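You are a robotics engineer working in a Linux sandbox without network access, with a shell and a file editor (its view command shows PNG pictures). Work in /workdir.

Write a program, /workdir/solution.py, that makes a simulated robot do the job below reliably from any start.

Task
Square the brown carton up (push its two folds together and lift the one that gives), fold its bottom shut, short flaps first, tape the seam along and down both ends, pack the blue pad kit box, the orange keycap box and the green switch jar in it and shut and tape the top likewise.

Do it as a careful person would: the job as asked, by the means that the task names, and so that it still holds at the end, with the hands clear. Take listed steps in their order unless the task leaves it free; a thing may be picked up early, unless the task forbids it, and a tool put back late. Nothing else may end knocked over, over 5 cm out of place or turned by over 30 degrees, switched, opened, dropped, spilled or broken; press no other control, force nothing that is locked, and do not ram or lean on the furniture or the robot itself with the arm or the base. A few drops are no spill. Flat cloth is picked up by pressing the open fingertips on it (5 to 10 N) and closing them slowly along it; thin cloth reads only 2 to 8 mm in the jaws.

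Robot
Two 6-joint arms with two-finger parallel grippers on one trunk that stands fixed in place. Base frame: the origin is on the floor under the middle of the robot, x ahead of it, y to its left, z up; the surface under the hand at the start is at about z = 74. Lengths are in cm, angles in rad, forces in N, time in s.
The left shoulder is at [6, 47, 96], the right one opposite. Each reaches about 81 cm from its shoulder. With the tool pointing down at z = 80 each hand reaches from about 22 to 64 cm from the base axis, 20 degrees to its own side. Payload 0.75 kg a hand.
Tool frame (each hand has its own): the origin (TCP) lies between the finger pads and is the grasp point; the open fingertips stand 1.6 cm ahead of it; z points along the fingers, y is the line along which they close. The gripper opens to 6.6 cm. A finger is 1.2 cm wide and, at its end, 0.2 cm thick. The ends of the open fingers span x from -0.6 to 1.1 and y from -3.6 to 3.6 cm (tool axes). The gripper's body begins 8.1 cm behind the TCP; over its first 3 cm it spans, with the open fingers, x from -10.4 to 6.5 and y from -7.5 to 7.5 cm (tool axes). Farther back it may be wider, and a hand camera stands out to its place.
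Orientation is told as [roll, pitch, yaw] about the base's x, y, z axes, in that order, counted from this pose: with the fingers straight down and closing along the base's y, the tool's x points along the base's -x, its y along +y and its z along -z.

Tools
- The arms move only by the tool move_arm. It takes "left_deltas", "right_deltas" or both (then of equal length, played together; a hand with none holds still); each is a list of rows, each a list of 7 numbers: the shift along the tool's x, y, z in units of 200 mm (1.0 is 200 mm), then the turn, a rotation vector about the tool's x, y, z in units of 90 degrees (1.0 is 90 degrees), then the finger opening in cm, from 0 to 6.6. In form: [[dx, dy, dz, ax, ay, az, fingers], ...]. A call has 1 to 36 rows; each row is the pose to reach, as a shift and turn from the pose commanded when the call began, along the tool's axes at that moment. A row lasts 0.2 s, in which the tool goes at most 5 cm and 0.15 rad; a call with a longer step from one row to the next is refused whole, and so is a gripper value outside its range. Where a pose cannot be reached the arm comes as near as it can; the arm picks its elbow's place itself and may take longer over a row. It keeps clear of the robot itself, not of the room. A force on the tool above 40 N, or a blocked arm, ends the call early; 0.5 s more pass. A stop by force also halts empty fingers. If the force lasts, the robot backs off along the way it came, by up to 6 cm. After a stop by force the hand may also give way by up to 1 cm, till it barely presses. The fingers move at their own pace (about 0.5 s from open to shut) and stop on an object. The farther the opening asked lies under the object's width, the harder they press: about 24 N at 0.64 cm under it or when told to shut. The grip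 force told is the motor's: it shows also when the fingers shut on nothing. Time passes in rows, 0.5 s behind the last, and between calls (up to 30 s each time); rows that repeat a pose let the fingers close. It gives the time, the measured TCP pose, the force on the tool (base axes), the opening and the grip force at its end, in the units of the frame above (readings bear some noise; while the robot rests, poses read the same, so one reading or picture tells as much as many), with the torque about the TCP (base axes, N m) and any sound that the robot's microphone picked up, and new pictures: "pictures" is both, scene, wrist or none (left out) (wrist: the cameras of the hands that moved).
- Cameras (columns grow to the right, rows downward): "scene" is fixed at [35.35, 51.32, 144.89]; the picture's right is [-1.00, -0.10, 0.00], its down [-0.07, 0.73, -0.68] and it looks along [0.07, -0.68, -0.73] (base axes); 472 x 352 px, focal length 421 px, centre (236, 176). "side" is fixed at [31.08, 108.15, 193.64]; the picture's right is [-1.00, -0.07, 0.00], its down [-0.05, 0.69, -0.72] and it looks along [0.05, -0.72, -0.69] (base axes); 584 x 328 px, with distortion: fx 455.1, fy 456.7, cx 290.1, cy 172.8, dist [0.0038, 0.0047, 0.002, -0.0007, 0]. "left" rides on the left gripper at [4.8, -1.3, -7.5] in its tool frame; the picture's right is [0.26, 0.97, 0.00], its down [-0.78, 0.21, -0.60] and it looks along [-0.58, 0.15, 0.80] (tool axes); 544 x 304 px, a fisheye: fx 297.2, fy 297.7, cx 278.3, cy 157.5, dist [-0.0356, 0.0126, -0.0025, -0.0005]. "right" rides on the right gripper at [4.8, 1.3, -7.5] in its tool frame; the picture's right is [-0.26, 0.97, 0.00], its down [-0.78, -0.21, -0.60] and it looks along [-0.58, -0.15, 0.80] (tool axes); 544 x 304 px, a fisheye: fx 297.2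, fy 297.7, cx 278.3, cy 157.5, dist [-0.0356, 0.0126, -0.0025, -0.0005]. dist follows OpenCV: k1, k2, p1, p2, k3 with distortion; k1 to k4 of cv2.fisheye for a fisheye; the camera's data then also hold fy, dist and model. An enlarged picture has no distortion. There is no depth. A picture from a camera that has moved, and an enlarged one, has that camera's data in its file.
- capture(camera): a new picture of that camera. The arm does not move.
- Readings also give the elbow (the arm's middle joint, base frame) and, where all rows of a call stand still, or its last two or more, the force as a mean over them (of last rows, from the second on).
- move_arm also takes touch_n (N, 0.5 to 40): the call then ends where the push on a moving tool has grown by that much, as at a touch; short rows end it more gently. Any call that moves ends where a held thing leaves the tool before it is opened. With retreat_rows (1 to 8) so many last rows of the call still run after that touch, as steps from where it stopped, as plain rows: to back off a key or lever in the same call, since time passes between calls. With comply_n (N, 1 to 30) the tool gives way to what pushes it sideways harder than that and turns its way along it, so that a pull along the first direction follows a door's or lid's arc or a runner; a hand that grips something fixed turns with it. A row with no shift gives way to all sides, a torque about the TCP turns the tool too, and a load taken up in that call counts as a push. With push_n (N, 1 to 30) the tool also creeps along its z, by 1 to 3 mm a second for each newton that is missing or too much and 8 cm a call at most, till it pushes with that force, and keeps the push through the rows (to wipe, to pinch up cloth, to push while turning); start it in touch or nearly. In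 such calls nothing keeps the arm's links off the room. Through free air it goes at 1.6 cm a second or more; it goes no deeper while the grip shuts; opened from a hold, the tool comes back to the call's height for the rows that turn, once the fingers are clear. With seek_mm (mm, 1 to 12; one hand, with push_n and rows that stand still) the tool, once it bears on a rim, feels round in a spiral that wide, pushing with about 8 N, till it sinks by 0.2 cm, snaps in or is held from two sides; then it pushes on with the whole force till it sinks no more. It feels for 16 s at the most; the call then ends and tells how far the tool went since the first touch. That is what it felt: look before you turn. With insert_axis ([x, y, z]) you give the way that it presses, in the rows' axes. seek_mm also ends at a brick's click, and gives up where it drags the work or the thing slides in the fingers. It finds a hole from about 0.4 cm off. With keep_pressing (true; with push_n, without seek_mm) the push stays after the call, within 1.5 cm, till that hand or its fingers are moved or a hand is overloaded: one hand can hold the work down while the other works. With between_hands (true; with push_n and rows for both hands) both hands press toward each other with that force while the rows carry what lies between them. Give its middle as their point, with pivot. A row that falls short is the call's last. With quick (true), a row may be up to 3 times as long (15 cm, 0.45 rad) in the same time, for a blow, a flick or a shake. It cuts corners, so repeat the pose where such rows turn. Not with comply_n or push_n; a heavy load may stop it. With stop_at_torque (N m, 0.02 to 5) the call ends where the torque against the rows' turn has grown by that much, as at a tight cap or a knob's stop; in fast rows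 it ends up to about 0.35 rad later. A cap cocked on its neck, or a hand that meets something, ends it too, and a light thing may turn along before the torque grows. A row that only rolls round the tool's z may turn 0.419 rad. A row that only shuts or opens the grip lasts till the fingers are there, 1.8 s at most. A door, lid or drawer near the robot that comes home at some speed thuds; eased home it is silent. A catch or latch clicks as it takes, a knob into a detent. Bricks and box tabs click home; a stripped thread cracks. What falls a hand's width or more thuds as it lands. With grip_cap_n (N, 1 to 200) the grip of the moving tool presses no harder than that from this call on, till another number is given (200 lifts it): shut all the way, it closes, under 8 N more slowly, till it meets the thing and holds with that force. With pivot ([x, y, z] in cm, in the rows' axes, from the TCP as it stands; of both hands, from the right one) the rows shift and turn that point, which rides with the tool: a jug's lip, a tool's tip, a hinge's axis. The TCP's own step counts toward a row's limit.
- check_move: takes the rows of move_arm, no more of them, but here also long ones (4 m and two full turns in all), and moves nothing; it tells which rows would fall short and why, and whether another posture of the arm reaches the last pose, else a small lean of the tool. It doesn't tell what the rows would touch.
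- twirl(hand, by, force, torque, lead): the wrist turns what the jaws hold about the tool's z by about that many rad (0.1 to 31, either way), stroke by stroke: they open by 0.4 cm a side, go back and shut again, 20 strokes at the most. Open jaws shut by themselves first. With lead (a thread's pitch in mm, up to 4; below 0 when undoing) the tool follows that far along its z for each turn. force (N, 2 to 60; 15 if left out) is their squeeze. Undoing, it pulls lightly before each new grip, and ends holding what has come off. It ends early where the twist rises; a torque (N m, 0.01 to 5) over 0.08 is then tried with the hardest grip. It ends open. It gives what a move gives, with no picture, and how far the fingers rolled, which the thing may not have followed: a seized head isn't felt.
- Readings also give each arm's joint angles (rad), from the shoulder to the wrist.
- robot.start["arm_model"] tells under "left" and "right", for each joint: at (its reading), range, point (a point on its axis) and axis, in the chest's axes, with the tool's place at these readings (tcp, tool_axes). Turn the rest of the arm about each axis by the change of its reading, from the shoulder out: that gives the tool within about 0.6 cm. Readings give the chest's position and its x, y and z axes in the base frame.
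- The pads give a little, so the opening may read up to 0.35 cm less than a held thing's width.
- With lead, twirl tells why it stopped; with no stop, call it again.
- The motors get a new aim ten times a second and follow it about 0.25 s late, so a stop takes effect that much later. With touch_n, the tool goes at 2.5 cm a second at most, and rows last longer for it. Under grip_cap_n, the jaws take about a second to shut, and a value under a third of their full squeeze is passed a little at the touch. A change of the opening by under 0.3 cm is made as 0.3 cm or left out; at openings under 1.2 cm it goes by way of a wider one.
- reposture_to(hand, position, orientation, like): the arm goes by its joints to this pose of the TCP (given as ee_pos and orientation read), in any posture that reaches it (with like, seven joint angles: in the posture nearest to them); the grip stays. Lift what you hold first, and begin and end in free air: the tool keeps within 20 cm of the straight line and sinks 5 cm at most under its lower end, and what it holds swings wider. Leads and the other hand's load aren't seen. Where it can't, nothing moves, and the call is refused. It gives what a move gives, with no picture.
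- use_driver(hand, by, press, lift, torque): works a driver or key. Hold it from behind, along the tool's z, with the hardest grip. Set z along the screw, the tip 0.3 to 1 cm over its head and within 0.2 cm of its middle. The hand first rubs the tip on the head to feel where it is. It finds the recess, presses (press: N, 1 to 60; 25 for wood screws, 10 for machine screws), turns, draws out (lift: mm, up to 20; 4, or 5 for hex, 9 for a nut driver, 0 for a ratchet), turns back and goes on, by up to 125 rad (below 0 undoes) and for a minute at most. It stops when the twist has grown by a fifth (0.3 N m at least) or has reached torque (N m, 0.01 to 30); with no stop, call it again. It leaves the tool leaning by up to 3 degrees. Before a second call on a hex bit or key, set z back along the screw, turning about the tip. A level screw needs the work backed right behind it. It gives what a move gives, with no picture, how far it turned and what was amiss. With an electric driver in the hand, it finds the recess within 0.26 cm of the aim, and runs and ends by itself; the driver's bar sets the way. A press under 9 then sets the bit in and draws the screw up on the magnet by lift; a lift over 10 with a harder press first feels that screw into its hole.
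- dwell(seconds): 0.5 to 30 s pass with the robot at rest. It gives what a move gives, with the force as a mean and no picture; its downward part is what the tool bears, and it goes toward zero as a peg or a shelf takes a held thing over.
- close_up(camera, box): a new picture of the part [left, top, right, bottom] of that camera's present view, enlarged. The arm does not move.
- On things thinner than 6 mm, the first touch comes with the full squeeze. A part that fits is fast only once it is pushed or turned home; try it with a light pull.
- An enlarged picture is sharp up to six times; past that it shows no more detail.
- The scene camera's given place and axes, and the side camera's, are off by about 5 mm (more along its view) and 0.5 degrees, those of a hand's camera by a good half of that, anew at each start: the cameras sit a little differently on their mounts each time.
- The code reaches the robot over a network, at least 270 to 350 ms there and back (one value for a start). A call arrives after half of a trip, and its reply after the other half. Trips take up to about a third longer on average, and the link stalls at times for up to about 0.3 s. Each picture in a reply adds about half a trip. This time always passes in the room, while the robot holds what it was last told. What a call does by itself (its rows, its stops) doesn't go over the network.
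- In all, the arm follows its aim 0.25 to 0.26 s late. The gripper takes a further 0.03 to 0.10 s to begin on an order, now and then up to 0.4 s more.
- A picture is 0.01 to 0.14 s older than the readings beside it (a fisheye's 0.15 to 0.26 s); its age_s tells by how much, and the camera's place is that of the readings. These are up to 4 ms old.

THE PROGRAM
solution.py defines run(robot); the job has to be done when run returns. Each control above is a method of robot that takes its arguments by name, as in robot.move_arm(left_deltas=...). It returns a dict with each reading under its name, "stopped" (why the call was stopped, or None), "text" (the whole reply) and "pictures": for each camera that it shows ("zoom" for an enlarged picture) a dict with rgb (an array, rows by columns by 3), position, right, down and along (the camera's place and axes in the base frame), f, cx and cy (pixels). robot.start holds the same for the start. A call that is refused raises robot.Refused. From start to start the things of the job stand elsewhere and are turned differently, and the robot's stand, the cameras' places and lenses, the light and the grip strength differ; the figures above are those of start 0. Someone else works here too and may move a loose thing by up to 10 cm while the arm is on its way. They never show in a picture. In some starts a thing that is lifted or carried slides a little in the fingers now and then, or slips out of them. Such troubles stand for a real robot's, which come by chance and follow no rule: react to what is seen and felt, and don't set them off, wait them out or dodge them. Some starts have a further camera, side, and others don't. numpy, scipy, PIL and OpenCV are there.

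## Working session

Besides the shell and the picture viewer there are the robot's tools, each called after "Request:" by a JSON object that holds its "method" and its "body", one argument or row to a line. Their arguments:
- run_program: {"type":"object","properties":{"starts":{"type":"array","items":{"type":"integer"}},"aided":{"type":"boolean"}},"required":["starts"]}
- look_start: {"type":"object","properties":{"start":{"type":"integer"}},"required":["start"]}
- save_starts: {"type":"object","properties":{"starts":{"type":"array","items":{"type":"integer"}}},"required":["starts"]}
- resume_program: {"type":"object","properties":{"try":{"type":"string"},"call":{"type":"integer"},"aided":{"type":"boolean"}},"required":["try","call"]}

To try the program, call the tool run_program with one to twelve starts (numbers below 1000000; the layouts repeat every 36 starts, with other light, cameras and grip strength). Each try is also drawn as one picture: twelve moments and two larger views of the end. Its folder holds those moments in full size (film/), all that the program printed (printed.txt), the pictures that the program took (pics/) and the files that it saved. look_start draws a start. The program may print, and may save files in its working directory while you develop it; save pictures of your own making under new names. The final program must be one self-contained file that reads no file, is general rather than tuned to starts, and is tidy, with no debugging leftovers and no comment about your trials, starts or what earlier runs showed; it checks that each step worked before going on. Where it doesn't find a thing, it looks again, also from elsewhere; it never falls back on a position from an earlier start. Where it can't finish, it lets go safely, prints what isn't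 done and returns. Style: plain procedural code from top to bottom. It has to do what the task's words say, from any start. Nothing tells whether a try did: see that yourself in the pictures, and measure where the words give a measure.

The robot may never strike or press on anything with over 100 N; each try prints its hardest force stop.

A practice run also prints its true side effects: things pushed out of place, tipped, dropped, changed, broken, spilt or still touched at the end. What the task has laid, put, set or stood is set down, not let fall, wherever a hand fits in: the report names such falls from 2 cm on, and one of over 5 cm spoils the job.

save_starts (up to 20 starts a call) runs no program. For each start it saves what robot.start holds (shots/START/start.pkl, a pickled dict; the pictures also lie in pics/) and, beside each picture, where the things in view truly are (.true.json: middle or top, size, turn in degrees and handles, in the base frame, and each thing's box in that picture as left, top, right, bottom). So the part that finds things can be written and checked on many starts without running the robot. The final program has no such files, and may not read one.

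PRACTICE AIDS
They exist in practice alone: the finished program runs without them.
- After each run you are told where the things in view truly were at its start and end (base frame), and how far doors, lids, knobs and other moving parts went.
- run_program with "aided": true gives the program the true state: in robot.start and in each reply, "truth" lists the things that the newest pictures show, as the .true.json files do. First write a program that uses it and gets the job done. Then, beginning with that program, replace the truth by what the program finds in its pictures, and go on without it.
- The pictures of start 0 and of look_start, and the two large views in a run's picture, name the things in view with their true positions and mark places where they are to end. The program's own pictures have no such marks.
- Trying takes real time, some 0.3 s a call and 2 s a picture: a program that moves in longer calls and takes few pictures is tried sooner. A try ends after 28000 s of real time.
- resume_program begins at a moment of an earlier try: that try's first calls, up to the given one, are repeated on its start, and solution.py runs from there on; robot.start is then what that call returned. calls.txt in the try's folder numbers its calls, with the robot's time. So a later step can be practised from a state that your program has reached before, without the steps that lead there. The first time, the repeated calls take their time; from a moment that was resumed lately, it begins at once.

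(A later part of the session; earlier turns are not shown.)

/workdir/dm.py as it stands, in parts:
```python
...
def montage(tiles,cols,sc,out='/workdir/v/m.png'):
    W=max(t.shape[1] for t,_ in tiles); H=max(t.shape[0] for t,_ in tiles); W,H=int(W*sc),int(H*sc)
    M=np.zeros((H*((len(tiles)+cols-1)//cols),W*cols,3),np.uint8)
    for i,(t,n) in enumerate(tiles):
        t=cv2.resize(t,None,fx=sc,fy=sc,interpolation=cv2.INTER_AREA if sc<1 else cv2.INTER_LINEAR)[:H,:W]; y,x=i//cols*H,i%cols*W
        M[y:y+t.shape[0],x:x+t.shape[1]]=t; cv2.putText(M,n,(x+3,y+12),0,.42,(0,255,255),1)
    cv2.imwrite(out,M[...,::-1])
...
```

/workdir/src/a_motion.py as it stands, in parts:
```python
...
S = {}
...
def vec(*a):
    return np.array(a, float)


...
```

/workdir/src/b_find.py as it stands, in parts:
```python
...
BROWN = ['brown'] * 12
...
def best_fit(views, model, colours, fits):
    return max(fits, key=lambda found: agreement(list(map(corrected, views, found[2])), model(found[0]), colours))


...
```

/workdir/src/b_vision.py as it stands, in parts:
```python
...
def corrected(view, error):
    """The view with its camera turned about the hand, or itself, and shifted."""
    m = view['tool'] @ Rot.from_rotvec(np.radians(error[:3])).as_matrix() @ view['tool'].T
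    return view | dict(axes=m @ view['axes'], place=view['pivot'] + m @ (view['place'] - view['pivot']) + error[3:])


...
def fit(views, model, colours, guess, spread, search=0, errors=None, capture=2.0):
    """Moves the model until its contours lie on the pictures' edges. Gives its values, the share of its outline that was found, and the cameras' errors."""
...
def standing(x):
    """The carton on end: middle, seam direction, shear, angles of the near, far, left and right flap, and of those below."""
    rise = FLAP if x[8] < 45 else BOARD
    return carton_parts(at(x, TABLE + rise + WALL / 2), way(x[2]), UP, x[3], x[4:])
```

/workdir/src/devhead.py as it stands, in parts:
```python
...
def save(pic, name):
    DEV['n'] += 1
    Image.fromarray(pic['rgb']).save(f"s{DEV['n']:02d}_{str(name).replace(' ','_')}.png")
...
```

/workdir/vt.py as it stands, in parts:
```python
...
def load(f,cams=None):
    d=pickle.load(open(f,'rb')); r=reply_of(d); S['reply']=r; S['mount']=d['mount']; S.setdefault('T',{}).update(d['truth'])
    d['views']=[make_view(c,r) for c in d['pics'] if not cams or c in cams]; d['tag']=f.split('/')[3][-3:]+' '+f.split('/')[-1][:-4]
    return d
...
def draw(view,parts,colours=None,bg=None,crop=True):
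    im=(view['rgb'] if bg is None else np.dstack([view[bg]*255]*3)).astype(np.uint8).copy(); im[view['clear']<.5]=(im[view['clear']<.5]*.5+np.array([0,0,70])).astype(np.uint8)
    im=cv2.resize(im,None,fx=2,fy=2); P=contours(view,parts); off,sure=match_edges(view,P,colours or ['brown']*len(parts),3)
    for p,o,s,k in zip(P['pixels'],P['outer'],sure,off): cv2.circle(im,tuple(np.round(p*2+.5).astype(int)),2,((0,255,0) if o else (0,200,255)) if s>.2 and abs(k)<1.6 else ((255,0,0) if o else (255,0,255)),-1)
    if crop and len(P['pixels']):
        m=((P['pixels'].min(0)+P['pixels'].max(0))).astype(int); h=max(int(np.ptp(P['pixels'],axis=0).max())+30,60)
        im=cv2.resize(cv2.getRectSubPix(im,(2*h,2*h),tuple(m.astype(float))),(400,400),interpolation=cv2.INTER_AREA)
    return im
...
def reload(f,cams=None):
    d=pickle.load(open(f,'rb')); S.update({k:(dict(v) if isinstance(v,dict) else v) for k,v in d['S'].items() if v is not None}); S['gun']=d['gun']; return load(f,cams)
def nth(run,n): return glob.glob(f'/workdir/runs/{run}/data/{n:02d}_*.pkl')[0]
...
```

```bash
cd /workdir && cat src/b_find.py; ls runs/090_start204/data | head -5; ls runs/090_start204/data | wc -l
```

```text
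# ---------------------------------------------------------------- finding things

BROWN = ['brown'] * 12


def calibrated(view):
    return corrected(view, view['error'])


def edginess(view, parts, colours):
    """How much of the parts' contours lies on edges of the picture."""
    off, sure = match_edges(view, contours(view, parts), colours, 4)
    return 10 * grain(view, parts) * np.sum(sure * np.exp(-(off / 2.5) ** 2) - 0.12)


def agreement(views, parts, colours):
    """How well the parts explain the pictures: by the area of their colour that they cover and by their edges."""
    return sum(np.sum(((2 * v[colours[0]] - 1) * v['clear'])[cover(v, parts) > 0]) * grain(v, parts) ** 2 + edginess(v, parts, colours) for v in views)


def best_fit(views, model, colours, fits):
    return max(fits, key=lambda found: agreement(list(map(corrected, views, found[2])), model(found[0]), colours))


def best_place(views, parts, colour, reach):
    """How well the parts cover patches of this colour in all views, at their best shift over the table by up to reach cm; and that shift."""
    z, n, scores = np.vstack(parts)[:, 2].mean(), int(2 * reach), 0
    for view in views:
        shadows = [2 * on_plane(view, project(view, part), z)[:, :2].clip(-99, 149) for part in parts]
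        low = np.floor(np.vstack(shadows).min(0)) - 4
        size = (np.vstack(shadows).max(0) - low + 5).astype(int)
        inside = np.zeros(size[::-1], np.float32)
        for shadow in shadows:
            cv2.fillConvexPoly(inside, cv2.convexHull(np.round(shadow - low).astype(np.int32)), 1)
        cells = np.stack(np.meshgrid(*((low[k] + np.arange(-n, size[k] + n)) / 2 for k in (0, 1)), z), -1)[:, :, 0]
        shows = sample((2 * view[colour] - 1) * view['clear'], project(view, cells))
        scores += cv2.matchTemplate(shows, 1.7 * inside - 0.7 * cv2.dilate(inside, np.ones((7, 7))), cv2.TM_CCORR)
    return scores.max(), (vec(*np.unravel_index(scores.argmax(), scores.shape)[::-1]) - n) / 2


def locate(views, model, colours, guesses, spread, search, tries=1):
    """Fits the model from the most promising guesses; gives the best fit."""
    placed = [(*best_place(list(map(calibrated, views)), model(x), colours[0], search), x) for x in guesses]
    starts = [np.r_[x[:2] + shift, x[2:]] for _, shift, x in sorted(placed, key=lambda p: -p[0])[:tries]]
    return best_fit(views, model, colours, [fit(views, model, colours, x, spread, min(search, 5)) for x in starts])


def learn(views, errors):
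    """Keeps what a good fit has shown of the errors of the hands' cameras."""
    for view, error in zip(views, errors):
        name = view['name']
        if name in HANDS:
            known = S['doubt'][name][0] < 2
            S['error'][name] = (S['error'][name] + (0.3 if known else 1) * (error - S['error'][name])) * vec(1, 1, 1, 0, 0, 0)
            S['doubt'][name] = vec(1.3, 1.3, 1.3, 0.4, 0.4, 0.4)


def see_tube(views, c, yaws, search):
    fits = [locate(views, lying, BROWN, [np.r_[c[:2], yaw, angle] for yaw in yaws], vec(8, 8, 12, 25), search) for angle in (2, 15, 30, 45, 65, 90, 110)]
    return best_fit(views, lying, BROWN, fits)


def flap_angle(views, x, k):
    """The angle at which flap k best explains the pictures: by its free edge, by its outline, and by being bright where it faces up."""
    angles = np.arange(-60, 140 if k < 6 else 96, 3.0)
    others = [part for i, part in enumerate(standing(x)) if i != k and not (k > 5 and i in (4, 5) and x[i] > 60)]
    flaps = np.array([standing(np.r_[x[:k], angle, x[k + 1:]])[k] for angle in angles])[:, :, None, None]
    hinge, side, length, thick = flaps[:, 0], *(flaps[:, i] - flaps[:, 0] for i in (4, 2, 1))
    grid = hinge + thick / 2 + np.linspace(0.06, 0.94, 12)[:, None, None] * side + vec(0.15, 0.35, 0.55, 0.75, 0.9, 1)[:, None] * length
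    score = np.zeros(len(angles))
    for view in views:
        pixels, rays = project(view, grid), grid - view['place']
        seen = (sample(view['clear'], pixels) > 0.9) & ~hidden(view, grid, others)
        facing = np.sum(thick * rays, -1) / np.linalg.norm(rays, axis=-1) / BOARD
        brown, lit = sample(view['brown'], pixels), ramp(sample(view['light'], pixels), -0.75, -0.45)
        shade = abs(lit - ramp(-np.sign(facing) * thick[..., 2] / BOARD, 0.1, 0.45))
        face = np.where(sample(cover(view, others), pixels), 0.4 * (brown - 1), 2 * brown - 1) - 0.6 * shade * brown
        across = (pixels[:, -1, -1] - pixels[:, 0, -1])[:, None, None, ::-1] * (1, -1)
        line = np.log(sample(view['rgb'], pixels[:, :, -1:] + across / np.linalg.norm(across, axis=-1, keepdims=True) * np.arange(-3, 4)[:, None]) + 8)
        step = np.linalg.norm(line[:, :, 2:] - line[:, :, :-2], axis=-1) * vec(0.6, 0.9, 1, 0.9, 0.6)
        score += np.sum((face * seen * abs(facing))[..., :-1], (1, 2)) * 0.4 + np.sum((ramp(step.max(-1), 0.04, 0.3) - 0.35) * seen[..., -1], 1)
    return angles[score.argmax()]


def see_standing(views, c, f, flaps, below, search):
    """The standing carton with the angles of its upper flaps; the short ones only while the long ones leave them in sight."""
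    guesses = [np.r_[c[:2], heading(f) + yaw, 90 + shear, flaps, below] for yaw in range(-21, 22, 7) for shear in (0, -9)]
    loose = min(flaps) < 90
    x, share, errors = locate(views, standing, BROWN, guesses, np.r_[5, 5, 10, 5, [4 * loose] * 4, 0], search)
    for _ in range(3 * loose):
        before = x.copy()
        for k in (6, 7, 4, 5):
            if k > 5 or max(x[6:8]) < 25:
                x[k] = flap_angle(list(map(corrected, views, errors)), x, k)
        changed = abs(x - before).max() > 8
        x, share, errors = fit(views, standing, BROWN, x, vec(5, 5, 10, 5, 2, 2, 2, 2, 0), 0, errors, 2 * (changed or share < 0.6))
        if not changed:
            break
    return x, share, errors


def shows_inside(views, c, f, name):
    """Whether a thing's colour shows in the open carton, more vividly than shaded card does."""
    l = np.cross(UP, f)
    floor, mouth = (block(at(c, TABLE + z) - LENGTH / 2 * f - WIDTH / 2 * l, LENGTH * f, WIDTH * l, height * UP) for z, height in ((1, 6), (WALL, 0.5)))
    areas = [np.sum((v[name.split()[0]] > 0.6) * (abs(cv2.blur(v['a'], (3, 3)) - 0.08) > 0.34) * cover(v, [floor]) * cover(v, [mouth]) * v['clear'])
             * grain(v, [floor]) ** 2 for v in views]
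    log('     inside', name[:4], np.array(areas))  #dev
    return max(areas) > 3


def onto_carton(view, carton):
    """A close view of the shut carton, corrected by the carton's edges."""
    view = view | dict(doubt=vec(4, 4, 4, 1, 1, 1))
    starts = [view['error'] + vec(x, y, 0, 0, 0, 0) for x in (-5, 0, 5) for y in (-8, -4, 0, 4, 8)]
    fits = [fit([view], lambda x: carton, BROWN, np.zeros(1), np.zeros(1), 0, start) for start in starts]
    return corrected(view, best_fit([view], lambda x: carton, BROWN, fits)[2][0])


def tape_marks(views, x):
    """How clearly tape shows, in the best view, at stations down the far end, along the seam and down the near end."""
    parts, f, l = standing(x), way(x[2]), way(x[2] + 90)
    top, end, wall = at(x, np.vstack(parts)[:, 2].max()), (LENGTH / 2 + BOARD + 0.1) * f, way(x[2] + x[3])
    down = np.arange(1.3, 4.4, 1)[:, None] * UP
    across = vec(-4.6, -4, -3.4, -1.6, -1.2, -0.8, 0.8, 1.2, 1.6, 3.4, 4, 4.6)[:, None]
    marks = []
    for stations, side in ((top + end - down, wall), (top + np.linspace(10.2, -10.2, 25)[:, None] * f, l), (top - end - down, wall)):
        grid, best = stations[:, None] + across * side, np.zeros(len(stations))
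        for view in views:
            pixels = project(view, grid)
            seen = np.all((sample(view['seen'], pixels) > 0.9) & ~hidden(view, grid, parts), 1)
            tints = sample(cv2.blur(np.dstack([view[k] for k in ('light', 'a', 'b')]), (5, 5)), pixels).reshape(-1, 4, 3, 3).mean(2)
            for level in np.moveaxis(tints @ vec((1, 2, 0), (0, 1, 1)).T, -1, 0):
                best = np.maximum(best, seen * np.minimum(level[:, 1] - level[:, 0], level[:, 2] - level[:, 3]))
        marks.append(best)
    return marks


def patches(view, colour, z, smallest, largest):
    """The places, at this height, of the patches of a colour whose area lies between these bounds."""
    view = calibrated(view)
    outlines = [on_plane(view, blob[:, 0].astype(float), z)[:, :2].astype(np.float32) for blob in blobs(view[colour] * view['seen'])]
    spots = [vec(*cv2.minAreaRect(c)[0]) for c in outlines if smallest < cv2.contourArea(c) < largest]
    return [p for p in spots if 15 < p[0] < 75 and abs(p[1]) < 75]


def filled(views, parts, colour):
    """How much of the parts is in sight, in square cm, and the share of it that has their colour."""
    weights = [cover(v, parts) * v['clear'] * grain(v, parts) ** 2 for v in views]
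    area = sum(w.sum() for w in weights)
    return area, sum((w * v[colour]).sum() for w, v in zip(weights, views)) / (area + 1e-6)


def item_model(size):
    length, width, height = size
    if length == width:
        return lambda x: [drum(at(x, TABLE + height - LID / 2), LID * UP, width / 2)]
    return lambda x: [block(at(x, TABLE) - (length * way(x[2]) + width * way(x[2] + 90)) / 2, length * way(x[2]), width * way(x[2] + 90), height * UP)]


def see_item(view, name, spots, yaws, sizes, search):
    """The best fit of a thing near one of these spots: its place, direction and size as it lies; None if there is no good one."""
    colour, fits = name.split()[0], []
    for size in sizes:
        model, boxy = item_model(size), size[0] > size[1]
        for p in spots:
            guesses = [np.r_[p[:2], yaw] for yaw in (yaws if boxy else [0])]
            x, share, errors = locate([view], model, [colour], guesses, vec(20, 20, 20 * boxy), search)
            seen = [corrected(view, errors[0])]
            area, full = filled(seen, model(x), colour)
            log('     item', name[:4], size, x, round(share, 2), round(area), round(full, 2), round(agreement(seen, model(x), [colour]))) if DEV.get('v') else None  #dev
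            if share > 0.5 and full > 0.55 and area > 0.3 * size[0] * size[1]:
                fits.append((share * area * full, at(x, TABLE), way(x[2]), size))
    return max(fits, key=lambda f: f[0])[1:] if fits else None


def spot_item(view, name):
    length, width, height = ITEMS[name]
    spots = [p for p in patches(view, name.split()[0], TABLE + height * 0.8, 0.3 * length * width, 3 * length * width) if p[1] > -25]
    sizes = [(length, width, height)] + [(length, height, width)] * (length > width)
    return see_item(view, name, spots, range(0, 180, 15), sizes, 2)


def lying_gun(x, side=0):
    """The tape gun as it lies on its plate (side 0), on edge (90, -90), or with the plate on top (180), which hides most of the roll."""
    r = turn(UP, x[2]) @ turn(way(90), {90: -6, -90: -20}.get(side, 0)) @ turn(way(0), side)
    parts = held_gun(r @ GUN_ROLLER, r)
    for k in (2, 4) if side == 180 else ():
        parts[k] += np.maximum(2.5 - parts[k] @ r[:, 1:2], 0) * r[:, 1]
    shift = at(x, TABLE - np.vstack(parts)[:, 2].min())
    return [part + shift for part in parts]


def see_gun(view, guesses, search, side=0, close=False):
    """The best fit of the gun that lies on this side, from close by of its handle alone: its merit, place, direction and side; None if it is poor."""
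    def model(x):
        return [lying_gun(x, side)[k] for k in ([5] if close else [5, 2, 4])]

    x, share, errors = locate([view], model, ['red'] if close else ['gun'] * 3, guesses, vec(20, 20, 20), search, 2)
    if side == 180 and not close:
        x, share, errors = locate([view], lambda x: model(x)[:1], ['red'], [x + (0, 0, yaw) for yaw in (-10, 0, 10)], vec(20, 20, 20), 4)
    view, parts = corrected(view, errors[0]), lying_gun(x, side)
    (area, full), roll = filled([view], parts[5:], 'red'), np.prod(filled([view], parts[2:3], 'gun'))
    shown = cover(view, model(x) + parts[1:2] * (side != 180)) > cover(view, parts[3:4]) * (side == 180)
    merit = np.sum((2 * view['gun'] - 1) * view['clear'] * shown) * grain(view, parts) ** 2 + edginess(view, parts, ['any'] * 5 + ['red'])
    log('     gun', side, x, round(share, 2), round(area), round(full, 2), round(roll), round(merit)) if DEV.get('v') else None  #dev
    return (merit, at(x, TABLE), way(x[2]), side) if share > 0.4 and full > 0.58 and area > 12 and (close or roll > 7) else None


def red_patches(view):
    return [at(p, TABLE) for p in patches(view, 'red', TABLE + 4, 9, 130) if p[1] < 0]


def spot_gun(view):
    """The gun's place, its direction and the side that it lies on."""
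    guesses, fits = [np.r_[p[:2], yaw] for p in red_patches(view) for yaw in range(-180, 180, 10)], []
    for side in (0, 180, 90, -90):
        if guesses and all(found[0] < 195 for found in fits):
            fits += filter(None, [see_gun(view, guesses, 9, side)])
    return max(fits, key=lambda found: found[0])[1:] if fits else None


def bare_table(views):
    """A map, two cells to the cm, of where some view shows nothing but the table's top for a cm around."""
    cells = np.stack(np.meshgrid(np.arange(200) / 2, np.arange(300) / 2 - 75, TABLE, indexing='ij'), -1)[:, :, 0]
    bare = np.zeros((200, 300), np.uint8)
    for view in map(calibrated, views):
        rough = cv2.morphologyEx(view['light'], cv2.MORPH_GRADIENT, np.ones((3, 3)))
        plain = view['seen'] * (np.hypot(view['a'], view['b']) < 0.11) * (view['light'] > -0.65) * (rough < 0.12)
        bare |= cv2.erode((sample(cv2.erode(plain.astype(np.float32), np.ones((2, 2))), project(view, cells)) > 0.9).astype(np.uint8), np.ones((3, 3)))
    return cv2.morphologyEx(bare, cv2.MORPH_OPEN, np.ones((3, 3)))


def table_edge(bare):
    return np.percentile(np.argmax(np.r_[bare[24:80, 50:230], np.ones((1, 180))], 0), 15) / 2 + 11.3


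def held_gun(roller, r):
    """The roller, the run of tape up to the roll, the roll and the side plate."""
    def slab(corners, z0, z1):
        return roller + np.array([vec(x, y, z) - GUN_ROLLER for x, y in corners for z in (z0, z1)]) @ r.T

    return [drum(roller, 4.9 * r[:, 2], 1.1), slab([(13.1, -5.5), (13.2, -5.5), (8.3, 3.5), (8.4, 3.5)], -2.4, 2.4),
            drum(roller + r @ (GUN_ROLL - GUN_ROLLER), 4.8 * r[:, 2], 5.45),
            slab([(-3.8, -3.1), (-3.8, 2.5), (6.7, 2.5), (14.4, -4.7), (14, -5.6)], -2.85, -2.55),
            drum(roller + r @ (GUN_ROLL - GUN_ROLLER), 4.95 * r[:, 2], 3.9), slab([(x, y) for x in (-15.3, -2.6) for y in (-2.75, -0.7)], -1.65, 1.65)]


def onto_seam(view, c, f, top):
    """The view from just above the shut carton, corrected by the carton's edges and by its seam, bare or taped."""
    l, middle = np.cross(UP, f), at(c, top)
    box = [block(middle - LENGTH / 2 * f - 7.85 * l, LENGTH * f, 15.7 * l, -WALL * UP)]
    view = corrected(view, fit([view | dict(doubt=vec(2.5, 2.5, 2.5, 0.3, 0.3, 0.2))], lambda x: box, BROWN, np.zeros(1), np.zeros(1))[2][0])
    near, far, a = np.meshgrid(np.arange(-2.5, 2.5, 0.05), np.arange(-2.5, 2.5, 0.1), np.arange(-10, 10, 0.4))
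    line = middle + a[..., None] * f + (near + (far - near) * (a + 10) / 20)[..., None] * l
    groove = ramp(cv2.morphologyEx(view['light'], cv2.MORPH_BLACKHAT, np.ones((13, 13))), 0.04, 0.6) * view['seen']
    score = sample(groove, project(view, line)) - 0.004 * (near ** 2 + far ** 2)
    for side in (-l, l):
        inner, outer = (project(view, line + k * side) for k in (2.25, 2.55))
        score += 0.5 * ramp(sample(view['b'], inner) - sample(view['b'], outer), 0.04, 0.3) * sample(view['clear'], inner) * sample(view['clear'], outer)
    best = np.unravel_index(score.sum(2).argmax(), score.shape[:2])
    m = turn(UP, -np.degrees((far[best][0] - near[best][0]) / 20))
    return view | dict(place=middle + m @ (view['place'] - middle - (near[best][0] + far[best][0]) / 2 * l), axes=m @ view['axes'],
                       error=np.zeros(6), doubt=np.zeros(6), clear=view['seen'])


def swung(roller, r, f, x):
    """The held gun's roller and axes after a shift and after turns about the grip, sideways and along the seam."""
    l, grip = np.cross(UP, f), roller + r @ (GUN_GRIP - GUN_ROLLER)
    m = turn(f, x[3]) @ turn(l, x[4])
    return grip + m @ (roller - grip) + x[0] * f + x[1] * l + x[2] * UP, m @ r


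def edge_maps(view):
    """For each of eight directions, how sharply the picture changes along it."""
    gx, gy = (cv2.Sobel(np.log(view['rgb'] + 30), cv2.CV_32F, k, 1 - k) for k in (1, 0))
    return np.array([ramp(np.linalg.norm(gx * cos(a) + gy * sin(a), axis=2), 0.15, 1) - 0.2 for a in np.arange(8) * 22.5]) * view['clear']


def slide(maps, layers, pixels, reach):
    """The sum of these layers of the maps at these pixels, for every second shift by up to reach pixels."""
    down, right = np.mgrid[-reach:reach + 1:2, -reach:reach + 1:2][..., None] + pixels.T[::-1, None, None].astype(int)
    return maps[layers, down.clip(0, maps.shape[1] - 1), right.clip(0, maps.shape[2] - 1)].sum(2)


def onto_side(view, carton):
    """The view of the carton's left side, corrected by the carton's edges; and the share of them that was found."""
    view = view | dict(doubt=vec(4, 4, 4, 1.3, 0.7, 0.7), clear=view['seen'])
    edges, wall, flap = ['any'] * 12, carton[2], carton[6]
    hinge = flap[1] + np.linspace(0.1, 0.9, 20)[:, None] * (flap[5] - flap[1])

    def merit(found):
        v = corrected(view, found[2][0])
        above, below = (project(v, hinge + 0.9 * unit(side)) for side in (flap[3] - flap[1], wall[1] - wall[3]))
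        shade = ramp(sample(v['light'], above) - sample(v['light'], below), 0, 0.3) * sample(v['brown'], above) * sample(v['seen'], below)
        return (1 + found[1]) * edginess(v, carton, edges) + 60 * shade.mean()

    def settled(start):
        return fit([view], lambda x: carton, edges, np.zeros(1), np.zeros(1), 0, start, 1.6)

    best = max((settled(view['error'] + vec(x, y, 0, 0, 0, 0)) for x in (-4, 0, 4) for y in range(-8, 9, 2)), key=merit)
    _, share, errors = max([best] + [settled(best[2][0] + np.r_[0, 0, 0, 1.5 * way(a)]) for a in range(0, 360, 60)], key=merit)
    return corrected(view, errors[0]) | dict(error=np.zeros(6), doubt=np.zeros(6)), share


def see_from_side(view, roller, r, f):
    """Where the held gun is, by a view of its side; it may have swung in the fingers."""
    def model(x):
        return held_gun(*swung(roller, r, f, x))

    colours, edges, red, starts = ['any'] * 4 + ['red'] * 2, edge_maps(view), (view['red'] - 0.3) * view['clear'], []
    for x in [vec(0, 0, 0, swing, lean) for swing in range(-16, 17, 4) for lean in np.arange(-10, 10.1, 2.5)]:
        parts = model(x)
        points, spots = contours(view, parts), 4 * np.argwhere(cover(view, parts[4:], 0.25) > cover(view, parts[3:4], 0.25))[:, ::-1] + 1
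        scores = slide(edges, np.round(heading(points['normal'].T) / 22.5).astype(int) % 8, points['pixels'], 40) + 0.3 * slide(red[None], 0, spots, 40)
        shift = 2 * vec(*np.unravel_index(scores.argmax(), scores.shape)[::-1]) - 40
        x[:3] = np.array([f, np.cross(UP, f), UP]) @ view['axes'][:, :2] @ shift * grain(view, parts)
        starts.append((scores.max(), x))
    fits = [fit([view], model, colours, x, vec(0.7, 1.2, 0.7, 4, 3), 0, None, 0.8) for _, x in sorted(starts, key=lambda start: -start[0])[:4]]
    x, share, _ = max(fits, key=lambda found: edginess(view, model(found[0]), colours))
    return swung(roller, r, f, x), share


def see_from_front(view, roller, r, f, swings):
    """Where the held gun is, by a view along the seam; it may have swung sideways in the fingers by these angles."""
    def model(x):
        return held_gun(*swung(roller, r, f, x))[:4]

    colours = ['tape'] * 4
    x = max((vec(0, 0, h, swing, 0) for swing in swings for h in (-0.5, 0, 0.5)), key=lambda x: agreement([view], model(x), colours))
    return swung(roller, r, f, fit([view], model, colours, x, vec(0.4, 1, 0.6, 3, 1.5), 0, None, 0.9)[0])
01_find_tube.pkl
02_survey.pkl
03_survey.pkl
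04_take_item.pkl
05_take_item.pkl
213
```

```bash
cd /workdir && cat src/b_truth.py | cut -c1-220; ls runs/090_start204/data | grep untaped; ls runs/090_start204 | head -20
```

```text
# ---------------------------------------------------------------- truth logging (dev)
EDGES = [23,28,18,18,28,18,28,18,18,23,23,19,23,23,28,23,23,23,28,33,19,18,23,18,18,28,18,23,23,18,28,18,18,18,23,23]
def soft(f):
    def g(*a, **k):
        try: return f(*a, **k)
        except Exception as e:
            if S.get('aided'): log('  truth?', f.__name__, repr(e)[:60])
    return g


def things(cams=('side', 'scene')):
    T = {}
    for cam in cams if S.get('aided') else ():
        if cam == 'side' and not S.get('side', 1): continue
        T.update({t['name']: t for t in S['robot'].capture(camera=cam).get('truth') or []})
    S.setdefault('T', {}).update(T)
    return T


def box_truth(T):
    g = lambda n: T.get('brown carton ' + n)
    us = [s * vec(*g(n)['axis']) for n, s in (('front bottom flap', -1), ('front top flap', 1), ('back bottom flap', 1), ('back top flap', -1)) if g(n)]
    ws = [-vec(*g(n)['axis']) for n in ('left wall', 'back wall', 'right wall') if g(n)]
    u = unit(np.sum(us, 0)); w = unit(ws[0]); n = np.cross(u, w); th = shear(T)
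    side = 15 * cos(th) * u + 15 * sin(th) * n
    if 'brown carton' in T: c = vec(*T['brown carton']['centre']) + 0.175 * n + side / 2
    elif g('back wall'): c = vec(*g('back wall')['centre']) - 0.175 * n - side / 2
    elif g('left wall'): c = vec(*g('left wall')['centre']) + 11.175 * u
    else: c = vec(*g('right wall')['centre']) - 11.175 * u
    return c, u, n, w


def shear(T):
    for k, f in (('left wall', 0), ('right wall', 0), ('back wall', 180)):
        if 'brown carton ' + k in T: return abs(f - T['brown carton ' + k]['now'])


def flap_truth(T, f):
    c, u, n, w = box_truth(T); end = 'bottom' if w[2] < 0 else 'top'; s = np.sign(u @ f); t = np.sign(n @ np.cross(UP, f))
    names = ['left', 'right'][::int(s)] + ['back', 'front'][::int(t)]
    return np.array([(T.get(k) or S['T'].get(k) or {'now': 0})['now'] for k in (f'brown carton {x} {end} flap' for x in names)], float)


@soft
def flap_note(step, place):
    """Where the outer fingertips are on the real carton: inward of the hinge, along the hinge, above it."""
    if not S.get('aided'): return log('  ', [round(v[0]) for v in step.values()], *[pose(h)[0] - S['aim'][h][0] for h in step], [opening(h) for h in step])
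    c0, f0, top, long = place
    T = things(); c, u, n, w = box_truth(T); f = way(heading(f0) + wrap(heading(u) - heading(f0), 180)); l = np.cross(UP, f)
    end = 'bottom' if w[2] < 0 else 'top'
    s = f"   {[round(v[0]) for v in step.values()]} dc=({(c - c0) @ f0:.1f},{(c - c0) @ np.cross(UP, f0):.1f}) daz={heading(f) - heading(f0):.0f} sh={shear(T):.0f}" + (f' tip={np.degrees(np.arccos(abs(w[2]))):.0f}' if ab
    for h in step:
        inward = -SIDE[h] * l if long else SIDE[h] * f
        k = min((k for k in T if k.endswith(end + ' flap') and (k.split()[2] in ('front', 'back')) == long), key=lambda k: (vec(*T[k]['centre']) - c) @ inward, default=None)
        p, r = pose(h); e = p - S['aim'][h][0]
        q = p + r @ vec(0.4, -np.sign(r[:, 1] @ inward) * opening(h) / 2, 1.6) - (at(c, top - BOARD * (1 if long else 2)) - (WIDTH if long else LENGTH) / 2 * inward)
        x, z = q @ inward, q[2]
        s += f" | {h[0]} {T[k]['now'] if k else 999:.0f} tip r={np.hypot(x, z):.1f} a={np.degrees(np.arctan2(x, z)):.0f} s={q @ np.cross(UP, inward):.1f} e=({e @ inward:.1f},{e @ np.cross(UP, inward):.1f},{e[2]:.1f}) o={
    log(s)


def note(name, pic=None, half=22):
    T = things(); s = f"{name}: t={S['reply']['clock']:.0f} "
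    try:
        c, u, n, w = box_truth(T); s += f"c={c} az={heading(u):.0f} w={w} "
    except Exception: c = vec(36, -5, 85)
    for k, t in sorted(T.items()):
        if 'now' in t and ('flap' in k and abs(t['now']) > 2 or 'left wall' in k):
            x = k.split()[2:]; s += f"{x[0][:2]}{x[1][0].upper()}={t['now']:.0f} "
    if T: log(s)
    if pic: zoom(name, c + 3 * UP if pic is True else pic, half, 'side')


def look(*cams):
    import sys
    R = [S['robot'].capture(camera=cam) for cam in cams]; pics = {cam: r['pictures'][cam] for cam, r in zip(cams, R)}
    T = DEV['T'] = {t['name']: t for r in R for t in r.get('truth') or []} | things()
    fr = sys._getframe(1); name = fr.f_code.co_name
    if name == 'look_at': name = fr.f_back.f_code.co_name
    os.makedirs('data', exist_ok=True); DEV['d'] = DEV.get('d', 0) + 1
    pickle.dump(dict(name=name, pics=pics, truth=T, pose={h: pose(h) for h in HANDS}, aim=dict(S['aim']), gun=S.get('gun'), edge=S.get('edge'), call=S['robot'].n,
                     opening={h: opening(h) for h in HANDS}, mount=S['mount'], S={k: S.get(k) for k in ('white', 'error', 'doubt', 'items', 'home', 'flaps')},
                     args={k: v for k, v in (fr.f_back if name.startswith('find_') and fr.f_code.co_name == 'look_at' else fr).f_locals.items() if isinstance(v, (np.ndarray, float, int, str, tuple)) and np.size(k) and le
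                open(f"data/{DEV['d']:02d}_{name}.pkl", 'wb'))
    return [make_view(name, S['reply'] | {'pictures': pics}) for name in cams]


@soft
def told_tube(x, share):
    log(f"  #{DEV['d']} tube {x} share {share:.2f}")
    T = DEV['T']; c, u, n, w = box_truth(T); th = shear(T)
    log('       err', x - np.r_[(c - 7.5 * cos(th) * u)[:2], heading(u), th], 'w', w)


@soft
def told_standing(x, share):
    log(f"  #{DEV['d']} standing {x[:8]} share {share:.2f}")
    T = DEV['T']; c, u, n, w = box_truth(T); S['T'].update(T); f = way(x[2] + wrap(heading(u) - x[2], 180))
    log('       err', x[:8] - np.r_[c[:2], heading(f), shear(T) if w[2] > 0 else 180 - shear(T), flap_truth(T, f)], 'w', w)


@soft
def told_item(name, seen):
    t = DEV['T'].get(name)
    log(f"  #{DEV['d']} {name[:5]}", seen and (seen[0][:2], round(heading(seen[1])), seen[2][1]), *(['err', (seen[0] - t['centre'])[:2], round(wrap(heading(seen[1]) - t['yaw'], 180)) * (name[0] != 'g')] if t and seen els


@soft
def told_gun(seen):
    t = (things(('right', 'side')) or DEV['T']).get('red tape gun')
    log(f"  #{DEV['d']} gun", seen and (seen[0][:2], round(heading(seen[1])), seen[2]), *(['err', (seen[0] - t['centre'])[:2], round(wrap(heading(seen[1]) - t['yaw'])), 'tilt', t['tilt']] if t and seen else [t and t['cen


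@soft
def told_packed(c, f):
    l = np.cross(UP, f)
    log('   left', [k[:4] for k in S['items']], {k[:4]: (np.array([f, l, UP]) @ (vec(*t['centre']) - c), round(wrap(t['yaw'] - heading(l), 180))) for k, t in DEV['T'].items() if k in ITEMS})


def gun_truth(top):
    T = things(); g = T['red tape gun']; c, u, n, w = box_truth(T); f = way(-14 + wrap(heading(u) + 14, 180)); l = np.cross(UP, f)
    F = np.column_stack([f, l, UP]); gc = F.T @ (vec(*g['centre']) - at(c, top)); d = F.T @ (vec(*g['handles'][0]) - vec(*g['centre']))
    le = np.degrees(np.arctan2(-d[0], d[2])) - 10.6; side = np.degrees(np.arcsin(d[1] / 9.35))
    R = turn((1, 0, 0), -side) @ turn((0, 1, 0), -le) @ np.array([[0, 1, 0], [0, 0, -1], [-1, 0, 0.]])
    return np.r_[gc + R @ GUN_ROLLER, side, le]


@soft
def told_held(name, q, m, share, c, f, top):
    F = np.array([f, np.cross(UP, f), UP]); est = np.r_[F @ (q - at(c, top)), np.degrees(np.arcsin(m[2, 2])), np.degrees(np.arcsin(m[:, 0] @ f))]
    log(f"  #{DEV['d']} {name} {est} share {share:.2f}", *(['err', est - gun_truth(top)] if S.get('aided') else []))


@soft
def gun_note(name, c, f, top):
    e = np.array([f, np.cross(UP, f), UP]) @ (pose('right')[0] - S['aim']['right'][0])
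    log(f"  {name} e={e} F={np.round(S['reply']['right_ft_force'])}", *(['roller', gun_truth(top), 'box', box_off(c, f)] if S.get('aided') else []))


def box_off(c, f):
    p, u, n, w = box_truth(S['T']); return np.r_[(p - c) @ f, (p - c) @ np.cross(UP, f), wrap(heading(u) - heading(f), 180)]


@soft
def told_in(c, f):
    DEV['T'] = things(('left', 'side', 'scene')); note('  now'); told_packed(c, f)


@soft
def gun_state(name):
    g = things(('right', 'side', 'scene')).get('red tape gun'); p, r = pose('right')
    if g: log(name, 'o', opening('right'), 'g', S['reply']['right_grasp_force'], 'p', p, 'centre', vec(*g['centre']), 'in tool', r.T @ (vec(*g['centre']) - p), 'z', g['foot_top_z'], g.get('tilt'), g['yaw'])
105_untaped.pkl
121_untaped.pkl
140_untaped.pkl
159_untaped.pkl
175_untaped.pkl
197_untaped.pkl
213_untaped.pkl
38_untaped.pkl
67_untaped.pkl
calls.txt
data
film
film.png
log.txt
pics
printed.txt
s01_closed.png
s02_closed.png
s03_closed.png
s04_closed.png
s05_closed.png
s06_closed.png
s07_closed.png
s08_closed.png
s09_closed.png
solution.py
state
```

```bash
cd /workdir && export OMP_NUM_THREADS=1 OPENBLAS_NUM_THREADS=1 && head -c 1500 vt.py; python3 - <<'E'
import pickle, numpy as np
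from PIL import Image
ims=[]
for n in ('67','105','121'):
    d=pickle.load(open(f'runs/090_start204/data/{n}_untaped.pkl','rb'))
    ims.append(np.hstack([d['pics'][k]['rgb'] for k in ('left','right')]))
Image.fromarray(np.vstack(ims)).resize((1632,1368)).save('/tmp/a.png')
E
```

```text
# offline vision test helpers
import sys,glob,pickle,time,os
from dm import montage
src=''.join(open(f'/workdir/src/{p}.py').read() for p in ('a_motion','b_vision','b_find','c_job') if os.path.exists(f'/workdir/src/{p}.py'))
exec(compile(src,'lib','exec'))
np.set_printoptions(precision=1,suppress=True,linewidth=200)
DOUBT={'scene':np.full(6,.3),'left':vec(2.5,2.5,2.5,.4,.4,.4),'right':vec(2.5,2.5,2.5,.4,.4,.4)}; DEV={}
_t=open('/workdir/src/b_truth.py').read()
import re
for fn in ('box_truth','shear','flap_truth'): exec(re.search(r'def %s\(.*?\n\n\n'%fn,_t,re.S).group(0))
def runs(pat='06[45]_*'): return sorted(glob.glob('/workdir/runs/'+pat))
def files(run,pat): return sorted(glob.glob(f'{run}/data/*_{pat}.pkl'),key=lambda f:int(f.split('/')[-1].split('_')[0]))
def reply_of(d):
    r={'pictures':d['pics']}
    for h in HANDS:
        p,R=d['pose'][h]; r[h+'_ee_pos']=p; r[h+'_orientation']=Rot.from_matrix(R@DOWN_AXES).as_euler('xyz'); r[h+'_opening']=d['opening'][h]
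    return r
def load(f,cams=None):
    d=pickle.load(open(f,'rb')); r=reply_of(d); S['reply']=r; S['mount']=d['mount']; S.setdefault('T',{}).update(d['truth'])
    d['views']=[make_view(c,r) for c in d['pics'] if not cams or c in cams]; d['tag']=f.split('/')[3][-3:]+' '+f.split('/')[-1][:-4]
    return d
def fresh(run):
    S.clear(); S.update(white={},T={},error={k:np.zeros(6) for k in DOUBT},doubt=dict(DOUBT))
    for f in files(run,'survey?'): load(f)
def draw(view,parts,colours=None,bg=None,crop=True):
    im
```

View /tmp/a.png

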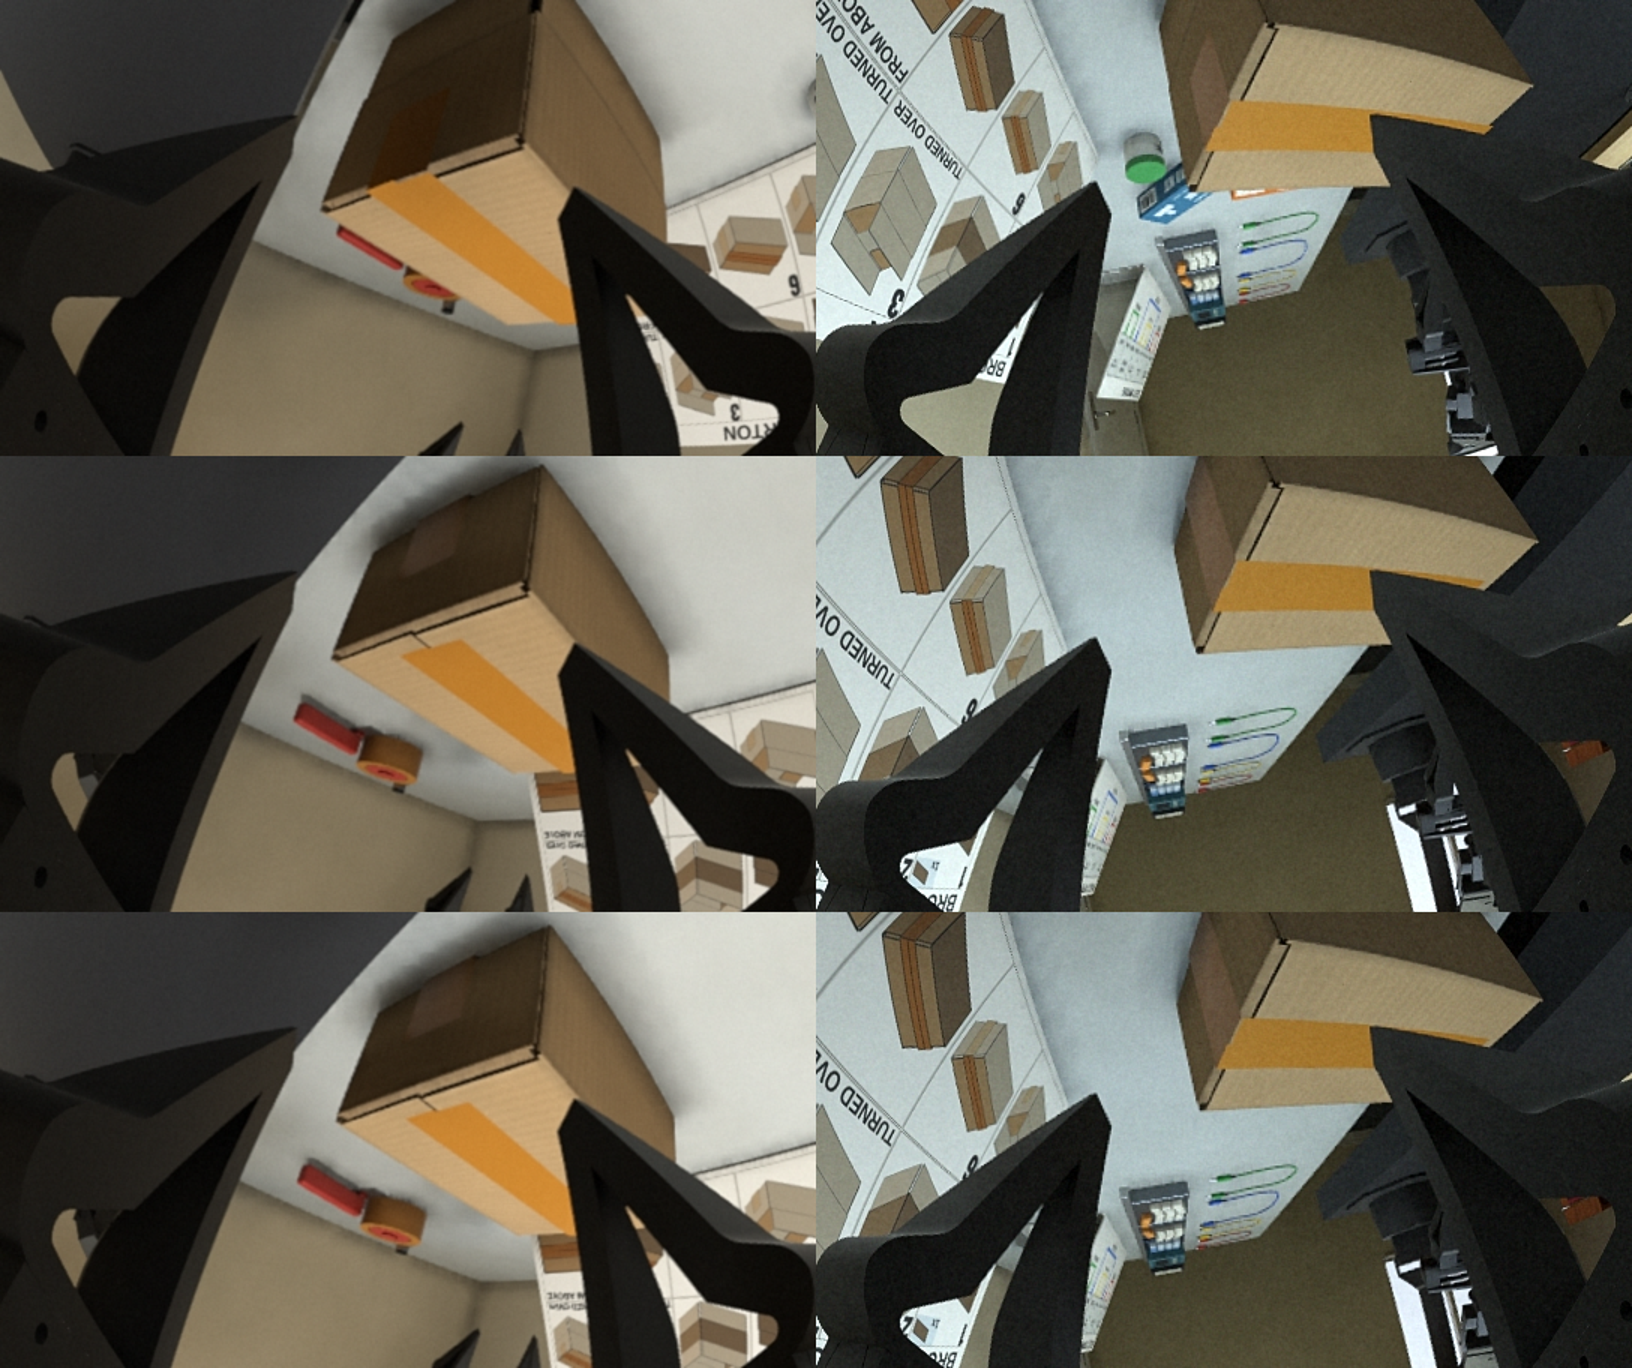

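```bash
cd /workdir && export OMP_NUM_THREADS=1 OPENBLAS_NUM_THREADS=1 && tail -c +1400 vt.py; cat dm.py | head -20; grep -l untaped t*.py
```

```text
   for f in files(run,'survey?'): load(f)
def draw(view,parts,colours=None,bg=None,crop=True):
    im=(view['rgb'] if bg is None else np.dstack([view[bg]*255]*3)).astype(np.uint8).copy(); im[view['clear']<.5]=(im[view['clear']<.5]*.5+np.array([0,0,70])).astype(np.uint8)
    im=cv2.resize(im,None,fx=2,fy=2); P=contours(view,parts); off,sure=match_edges(view,P,colours or ['brown']*len(parts),3)
    for p,o,s,k in zip(P['pixels'],P['outer'],sure,off): cv2.circle(im,tuple(np.round(p*2+.5).astype(int)),2,((0,255,0) if o else (0,200,255)) if s>.2 and abs(k)<1.6 else ((255,0,0) if o else (255,0,255)),-1)
    if crop and len(P['pixels']):
        m=((P['pixels'].min(0)+P['pixels'].max(0))).astype(int); h=max(int(np.ptp(P['pixels'],axis=0).max())+30,60)
        im=cv2.resize(cv2.getRectSubPix(im,(2*h,2*h),tuple(m.astype(float))),(400,400),interpolation=cv2.INTER_AREA)
    return im
def true_carton(d):
    T=d['truth']; c,u,n,w=box_truth(T); th=shear(T)
    if abs(w[2])<.5: return lying,np.r_[(c-7.5*cos(th)*u)[:2],heading(u),th]
    f=way(-14+wrap(heading(u)+14,180)); sh=th if np.cross(u,n)[2]>0 else 180-th
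    return standing,np.r_[c[:2],heading(f),sh,flap_truth(T,f),0 if w[2]<0 else 90]
def true_gun(d,f):
    g=d['truth'].get('red tape gun'); l=np.cross(UP,f); F=np.column_stack([f,l,UP]); e=F.T@(vec(*g['handles'][0])-vec(*g['centre']))
    le=np.degrees(np.arctan2(-e[0],e[2]))-10.6; side=np.degrees(np.arcsin(e[1]/9.35))
    return vec(*g['centre']),F@turn((1,0,0),-side)@turn((0,1,0),-le)@np.array([[0,1,0],[0,0,-1],[-1,0,0.]]),le,side
def calib(run):
    fresh(run); d=load(files(run,'tube')[0]); m,tr=true_carton(d); x,sh,E=fit(d['views'],m,BROWN,tr,vec(8,8,12,10),4); learn(d['views'],E)
def reload(f,cams=None):
    d=pickle.load(open(f,'rb')); S.update({k:(dict(v) if isinstance(v,dict) else v) for k,v in d['S'].items() if v is not None}); S['gun']=d['gun']; return load(f,cams)
def nth(run,n): return glob.glob(f'/workdir/runs/{run}/data/{n:02d}_*.pkl')[0]
log=print
# dm.py cols scale cams pattern... : montage of dump pictures -> v/m.png
import sys,glob,pickle,cv2,numpy as np
def montage(tiles,cols,sc,out='/workdir/v/m.png'):
    W=max(t.shape[1] for t,_ in tiles); H=max(t.shape[0] for t,_ in tiles); W,H=int(W*sc),int(H*sc)
    M=np.zeros((H*((len(tiles)+cols-1)//cols),W*cols,3),np.uint8)
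    for i,(t,n) in enumerate(tiles):
        t=cv2.resize(t,None,fx=sc,fy=sc,interpolation=cv2.INTER_AREA if sc<1 else cv2.INTER_LINEAR)[:H,:W]; y,x=i//cols*H,i%cols*W
        M[y:y+t.shape[0],x:x+t.shape[1]]=t; cv2.putText(M,n,(x+3,y+12),0,.42,(0,255,255),1)
    cv2.imwrite(out,M[...,::-1])
if __name__=='__main__':
    T=[]
    for pat in sys.argv[4:]:
        for f in sorted(glob.glob('/workdir/runs/'+pat)):
            d=pickle.load(open(f,'rb'))
            T+=[(d['pics'][c]['rgb'],f.split('/')[3][-3:]+' '+f.split('/')[-1][:-4]+' '+c) for c in sys.argv[3].split(',') if c in d['pics']]
    montage(T,int(sys.argv[1]),float(sys.argv[2]))
t18.py
t19.py
t25.py
t57.py
```

```bash
cd /workdir && export OMP_NUM_THREADS=1 OPENBLAS_NUM_THREADS=1 && cat t57.py; nproc; cat > t71.py <<'E'
from vt import *
T=[]
for n in (67,105,121,140):
    d=reload(nth('090_start204',n)); x=d['args']['x']
    print(n,x,S['error']['right'])
    for v in d['views']:
        view=v|dict(doubt=vec(4,4,4,1,1,1)); carton=standing(x)
        starts=[view['error']+vec(a,b,0,0,0,0) for a in (-5,0,5) for b in (-8,-4,0,4,8)]
        fits=[fit([view],lambda x:carton,BROWN,np.zeros(1),np.zeros(1),0,s) for s in starts]
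        b=best_fit([view],lambda x:carton,BROWN,fits); print(v['name'],b[1],b[2])
        w=corrected(view,b[2][0]); T.append((draw(w,carton,crop=False),f"{n} {v['name']}"))
montage(T,2,0.5,'/tmp/a.png')
E
python3 t71.py
```

```text
from t50 import *
T=[]
for fn in sorted(glob.glob('/workdir/runs/082*/data/*_untaped.pkl'),key=lambda f:(f.split('/')[3],int(f.split('/')[-1].split('_')[0]))):
    n=int(fn.split('/')[-1].split('_')[0])
    if '167' in fn and n>90 or '168' in fn and n>100: continue
    d=reload(fn); x=d['args']['x']; V=[onto_carton(v,standing(x)) for v in d['views']]; m=tape_marks(V,x)
    print(d['tag'][:7],(100*m[0]).astype(int),(100*m[2]).astype(int),end=' | ' if len(T)%2==0 else '\n')
    T.append((draw(V[1],standing(x)),d['tag'][:7],m[0].min()))
montage([t[:2] for t in sorted(T,key=lambda t:t[2])[:8]],4,0.8)
1
67 [ 35.4  -6.1 -17.1  88.9  90.   90.   90.   90.    0. ] [-5.4  1.6 -2.7  0.   0.   0. ]
left 0.9666666586111112 [[-0.6 -0.7 -0.1 -0.4 -0.5  0.5]]
right 0.43243242658875103 [[ 1.4 -7.4 -1.5 -0.1 -0.5  0.9]]
105 [34.9 -2.  -8.9 89.8 90.  90.  90.  90.  90. ] [-5.4  2.  -1.9  0.   0.   0. ]
left 0.7788461463572486 [[-0.1 -1.1 -0.6 -0.7 -0.4  0.6]]
right 0.20779220509360774 [[ 0.6 -6.6  1.4 -0.2 -0.2  0.1]]
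121 [34.9 -2.1 -8.8 89.6 90.  90.  90.  90.  90. ] [-5.5  2.1 -2.   0.   0.   0. ]
left 0.7884615308801776 [[-0.3 -1.  -0.5 -0.8 -0.4  0.7]]
right 0.12987012818350482 [[ 0.5 -7.   1.  -0.1 -0.4  0.2]]
140 [34.9 -2.1 -8.7 89.9 90.  90.  90.  90.  90. ] [-5.5  2.2 -1.9  0.   0.   0. ]
left 0.8039215607458671 [[-0.1 -1.2 -0.5 -0.7 -0.3  0.6]]
right 0.22972972662527397 [[ 0.8 -6.9  1.4 -0.3 -0.3  0. ]]
```

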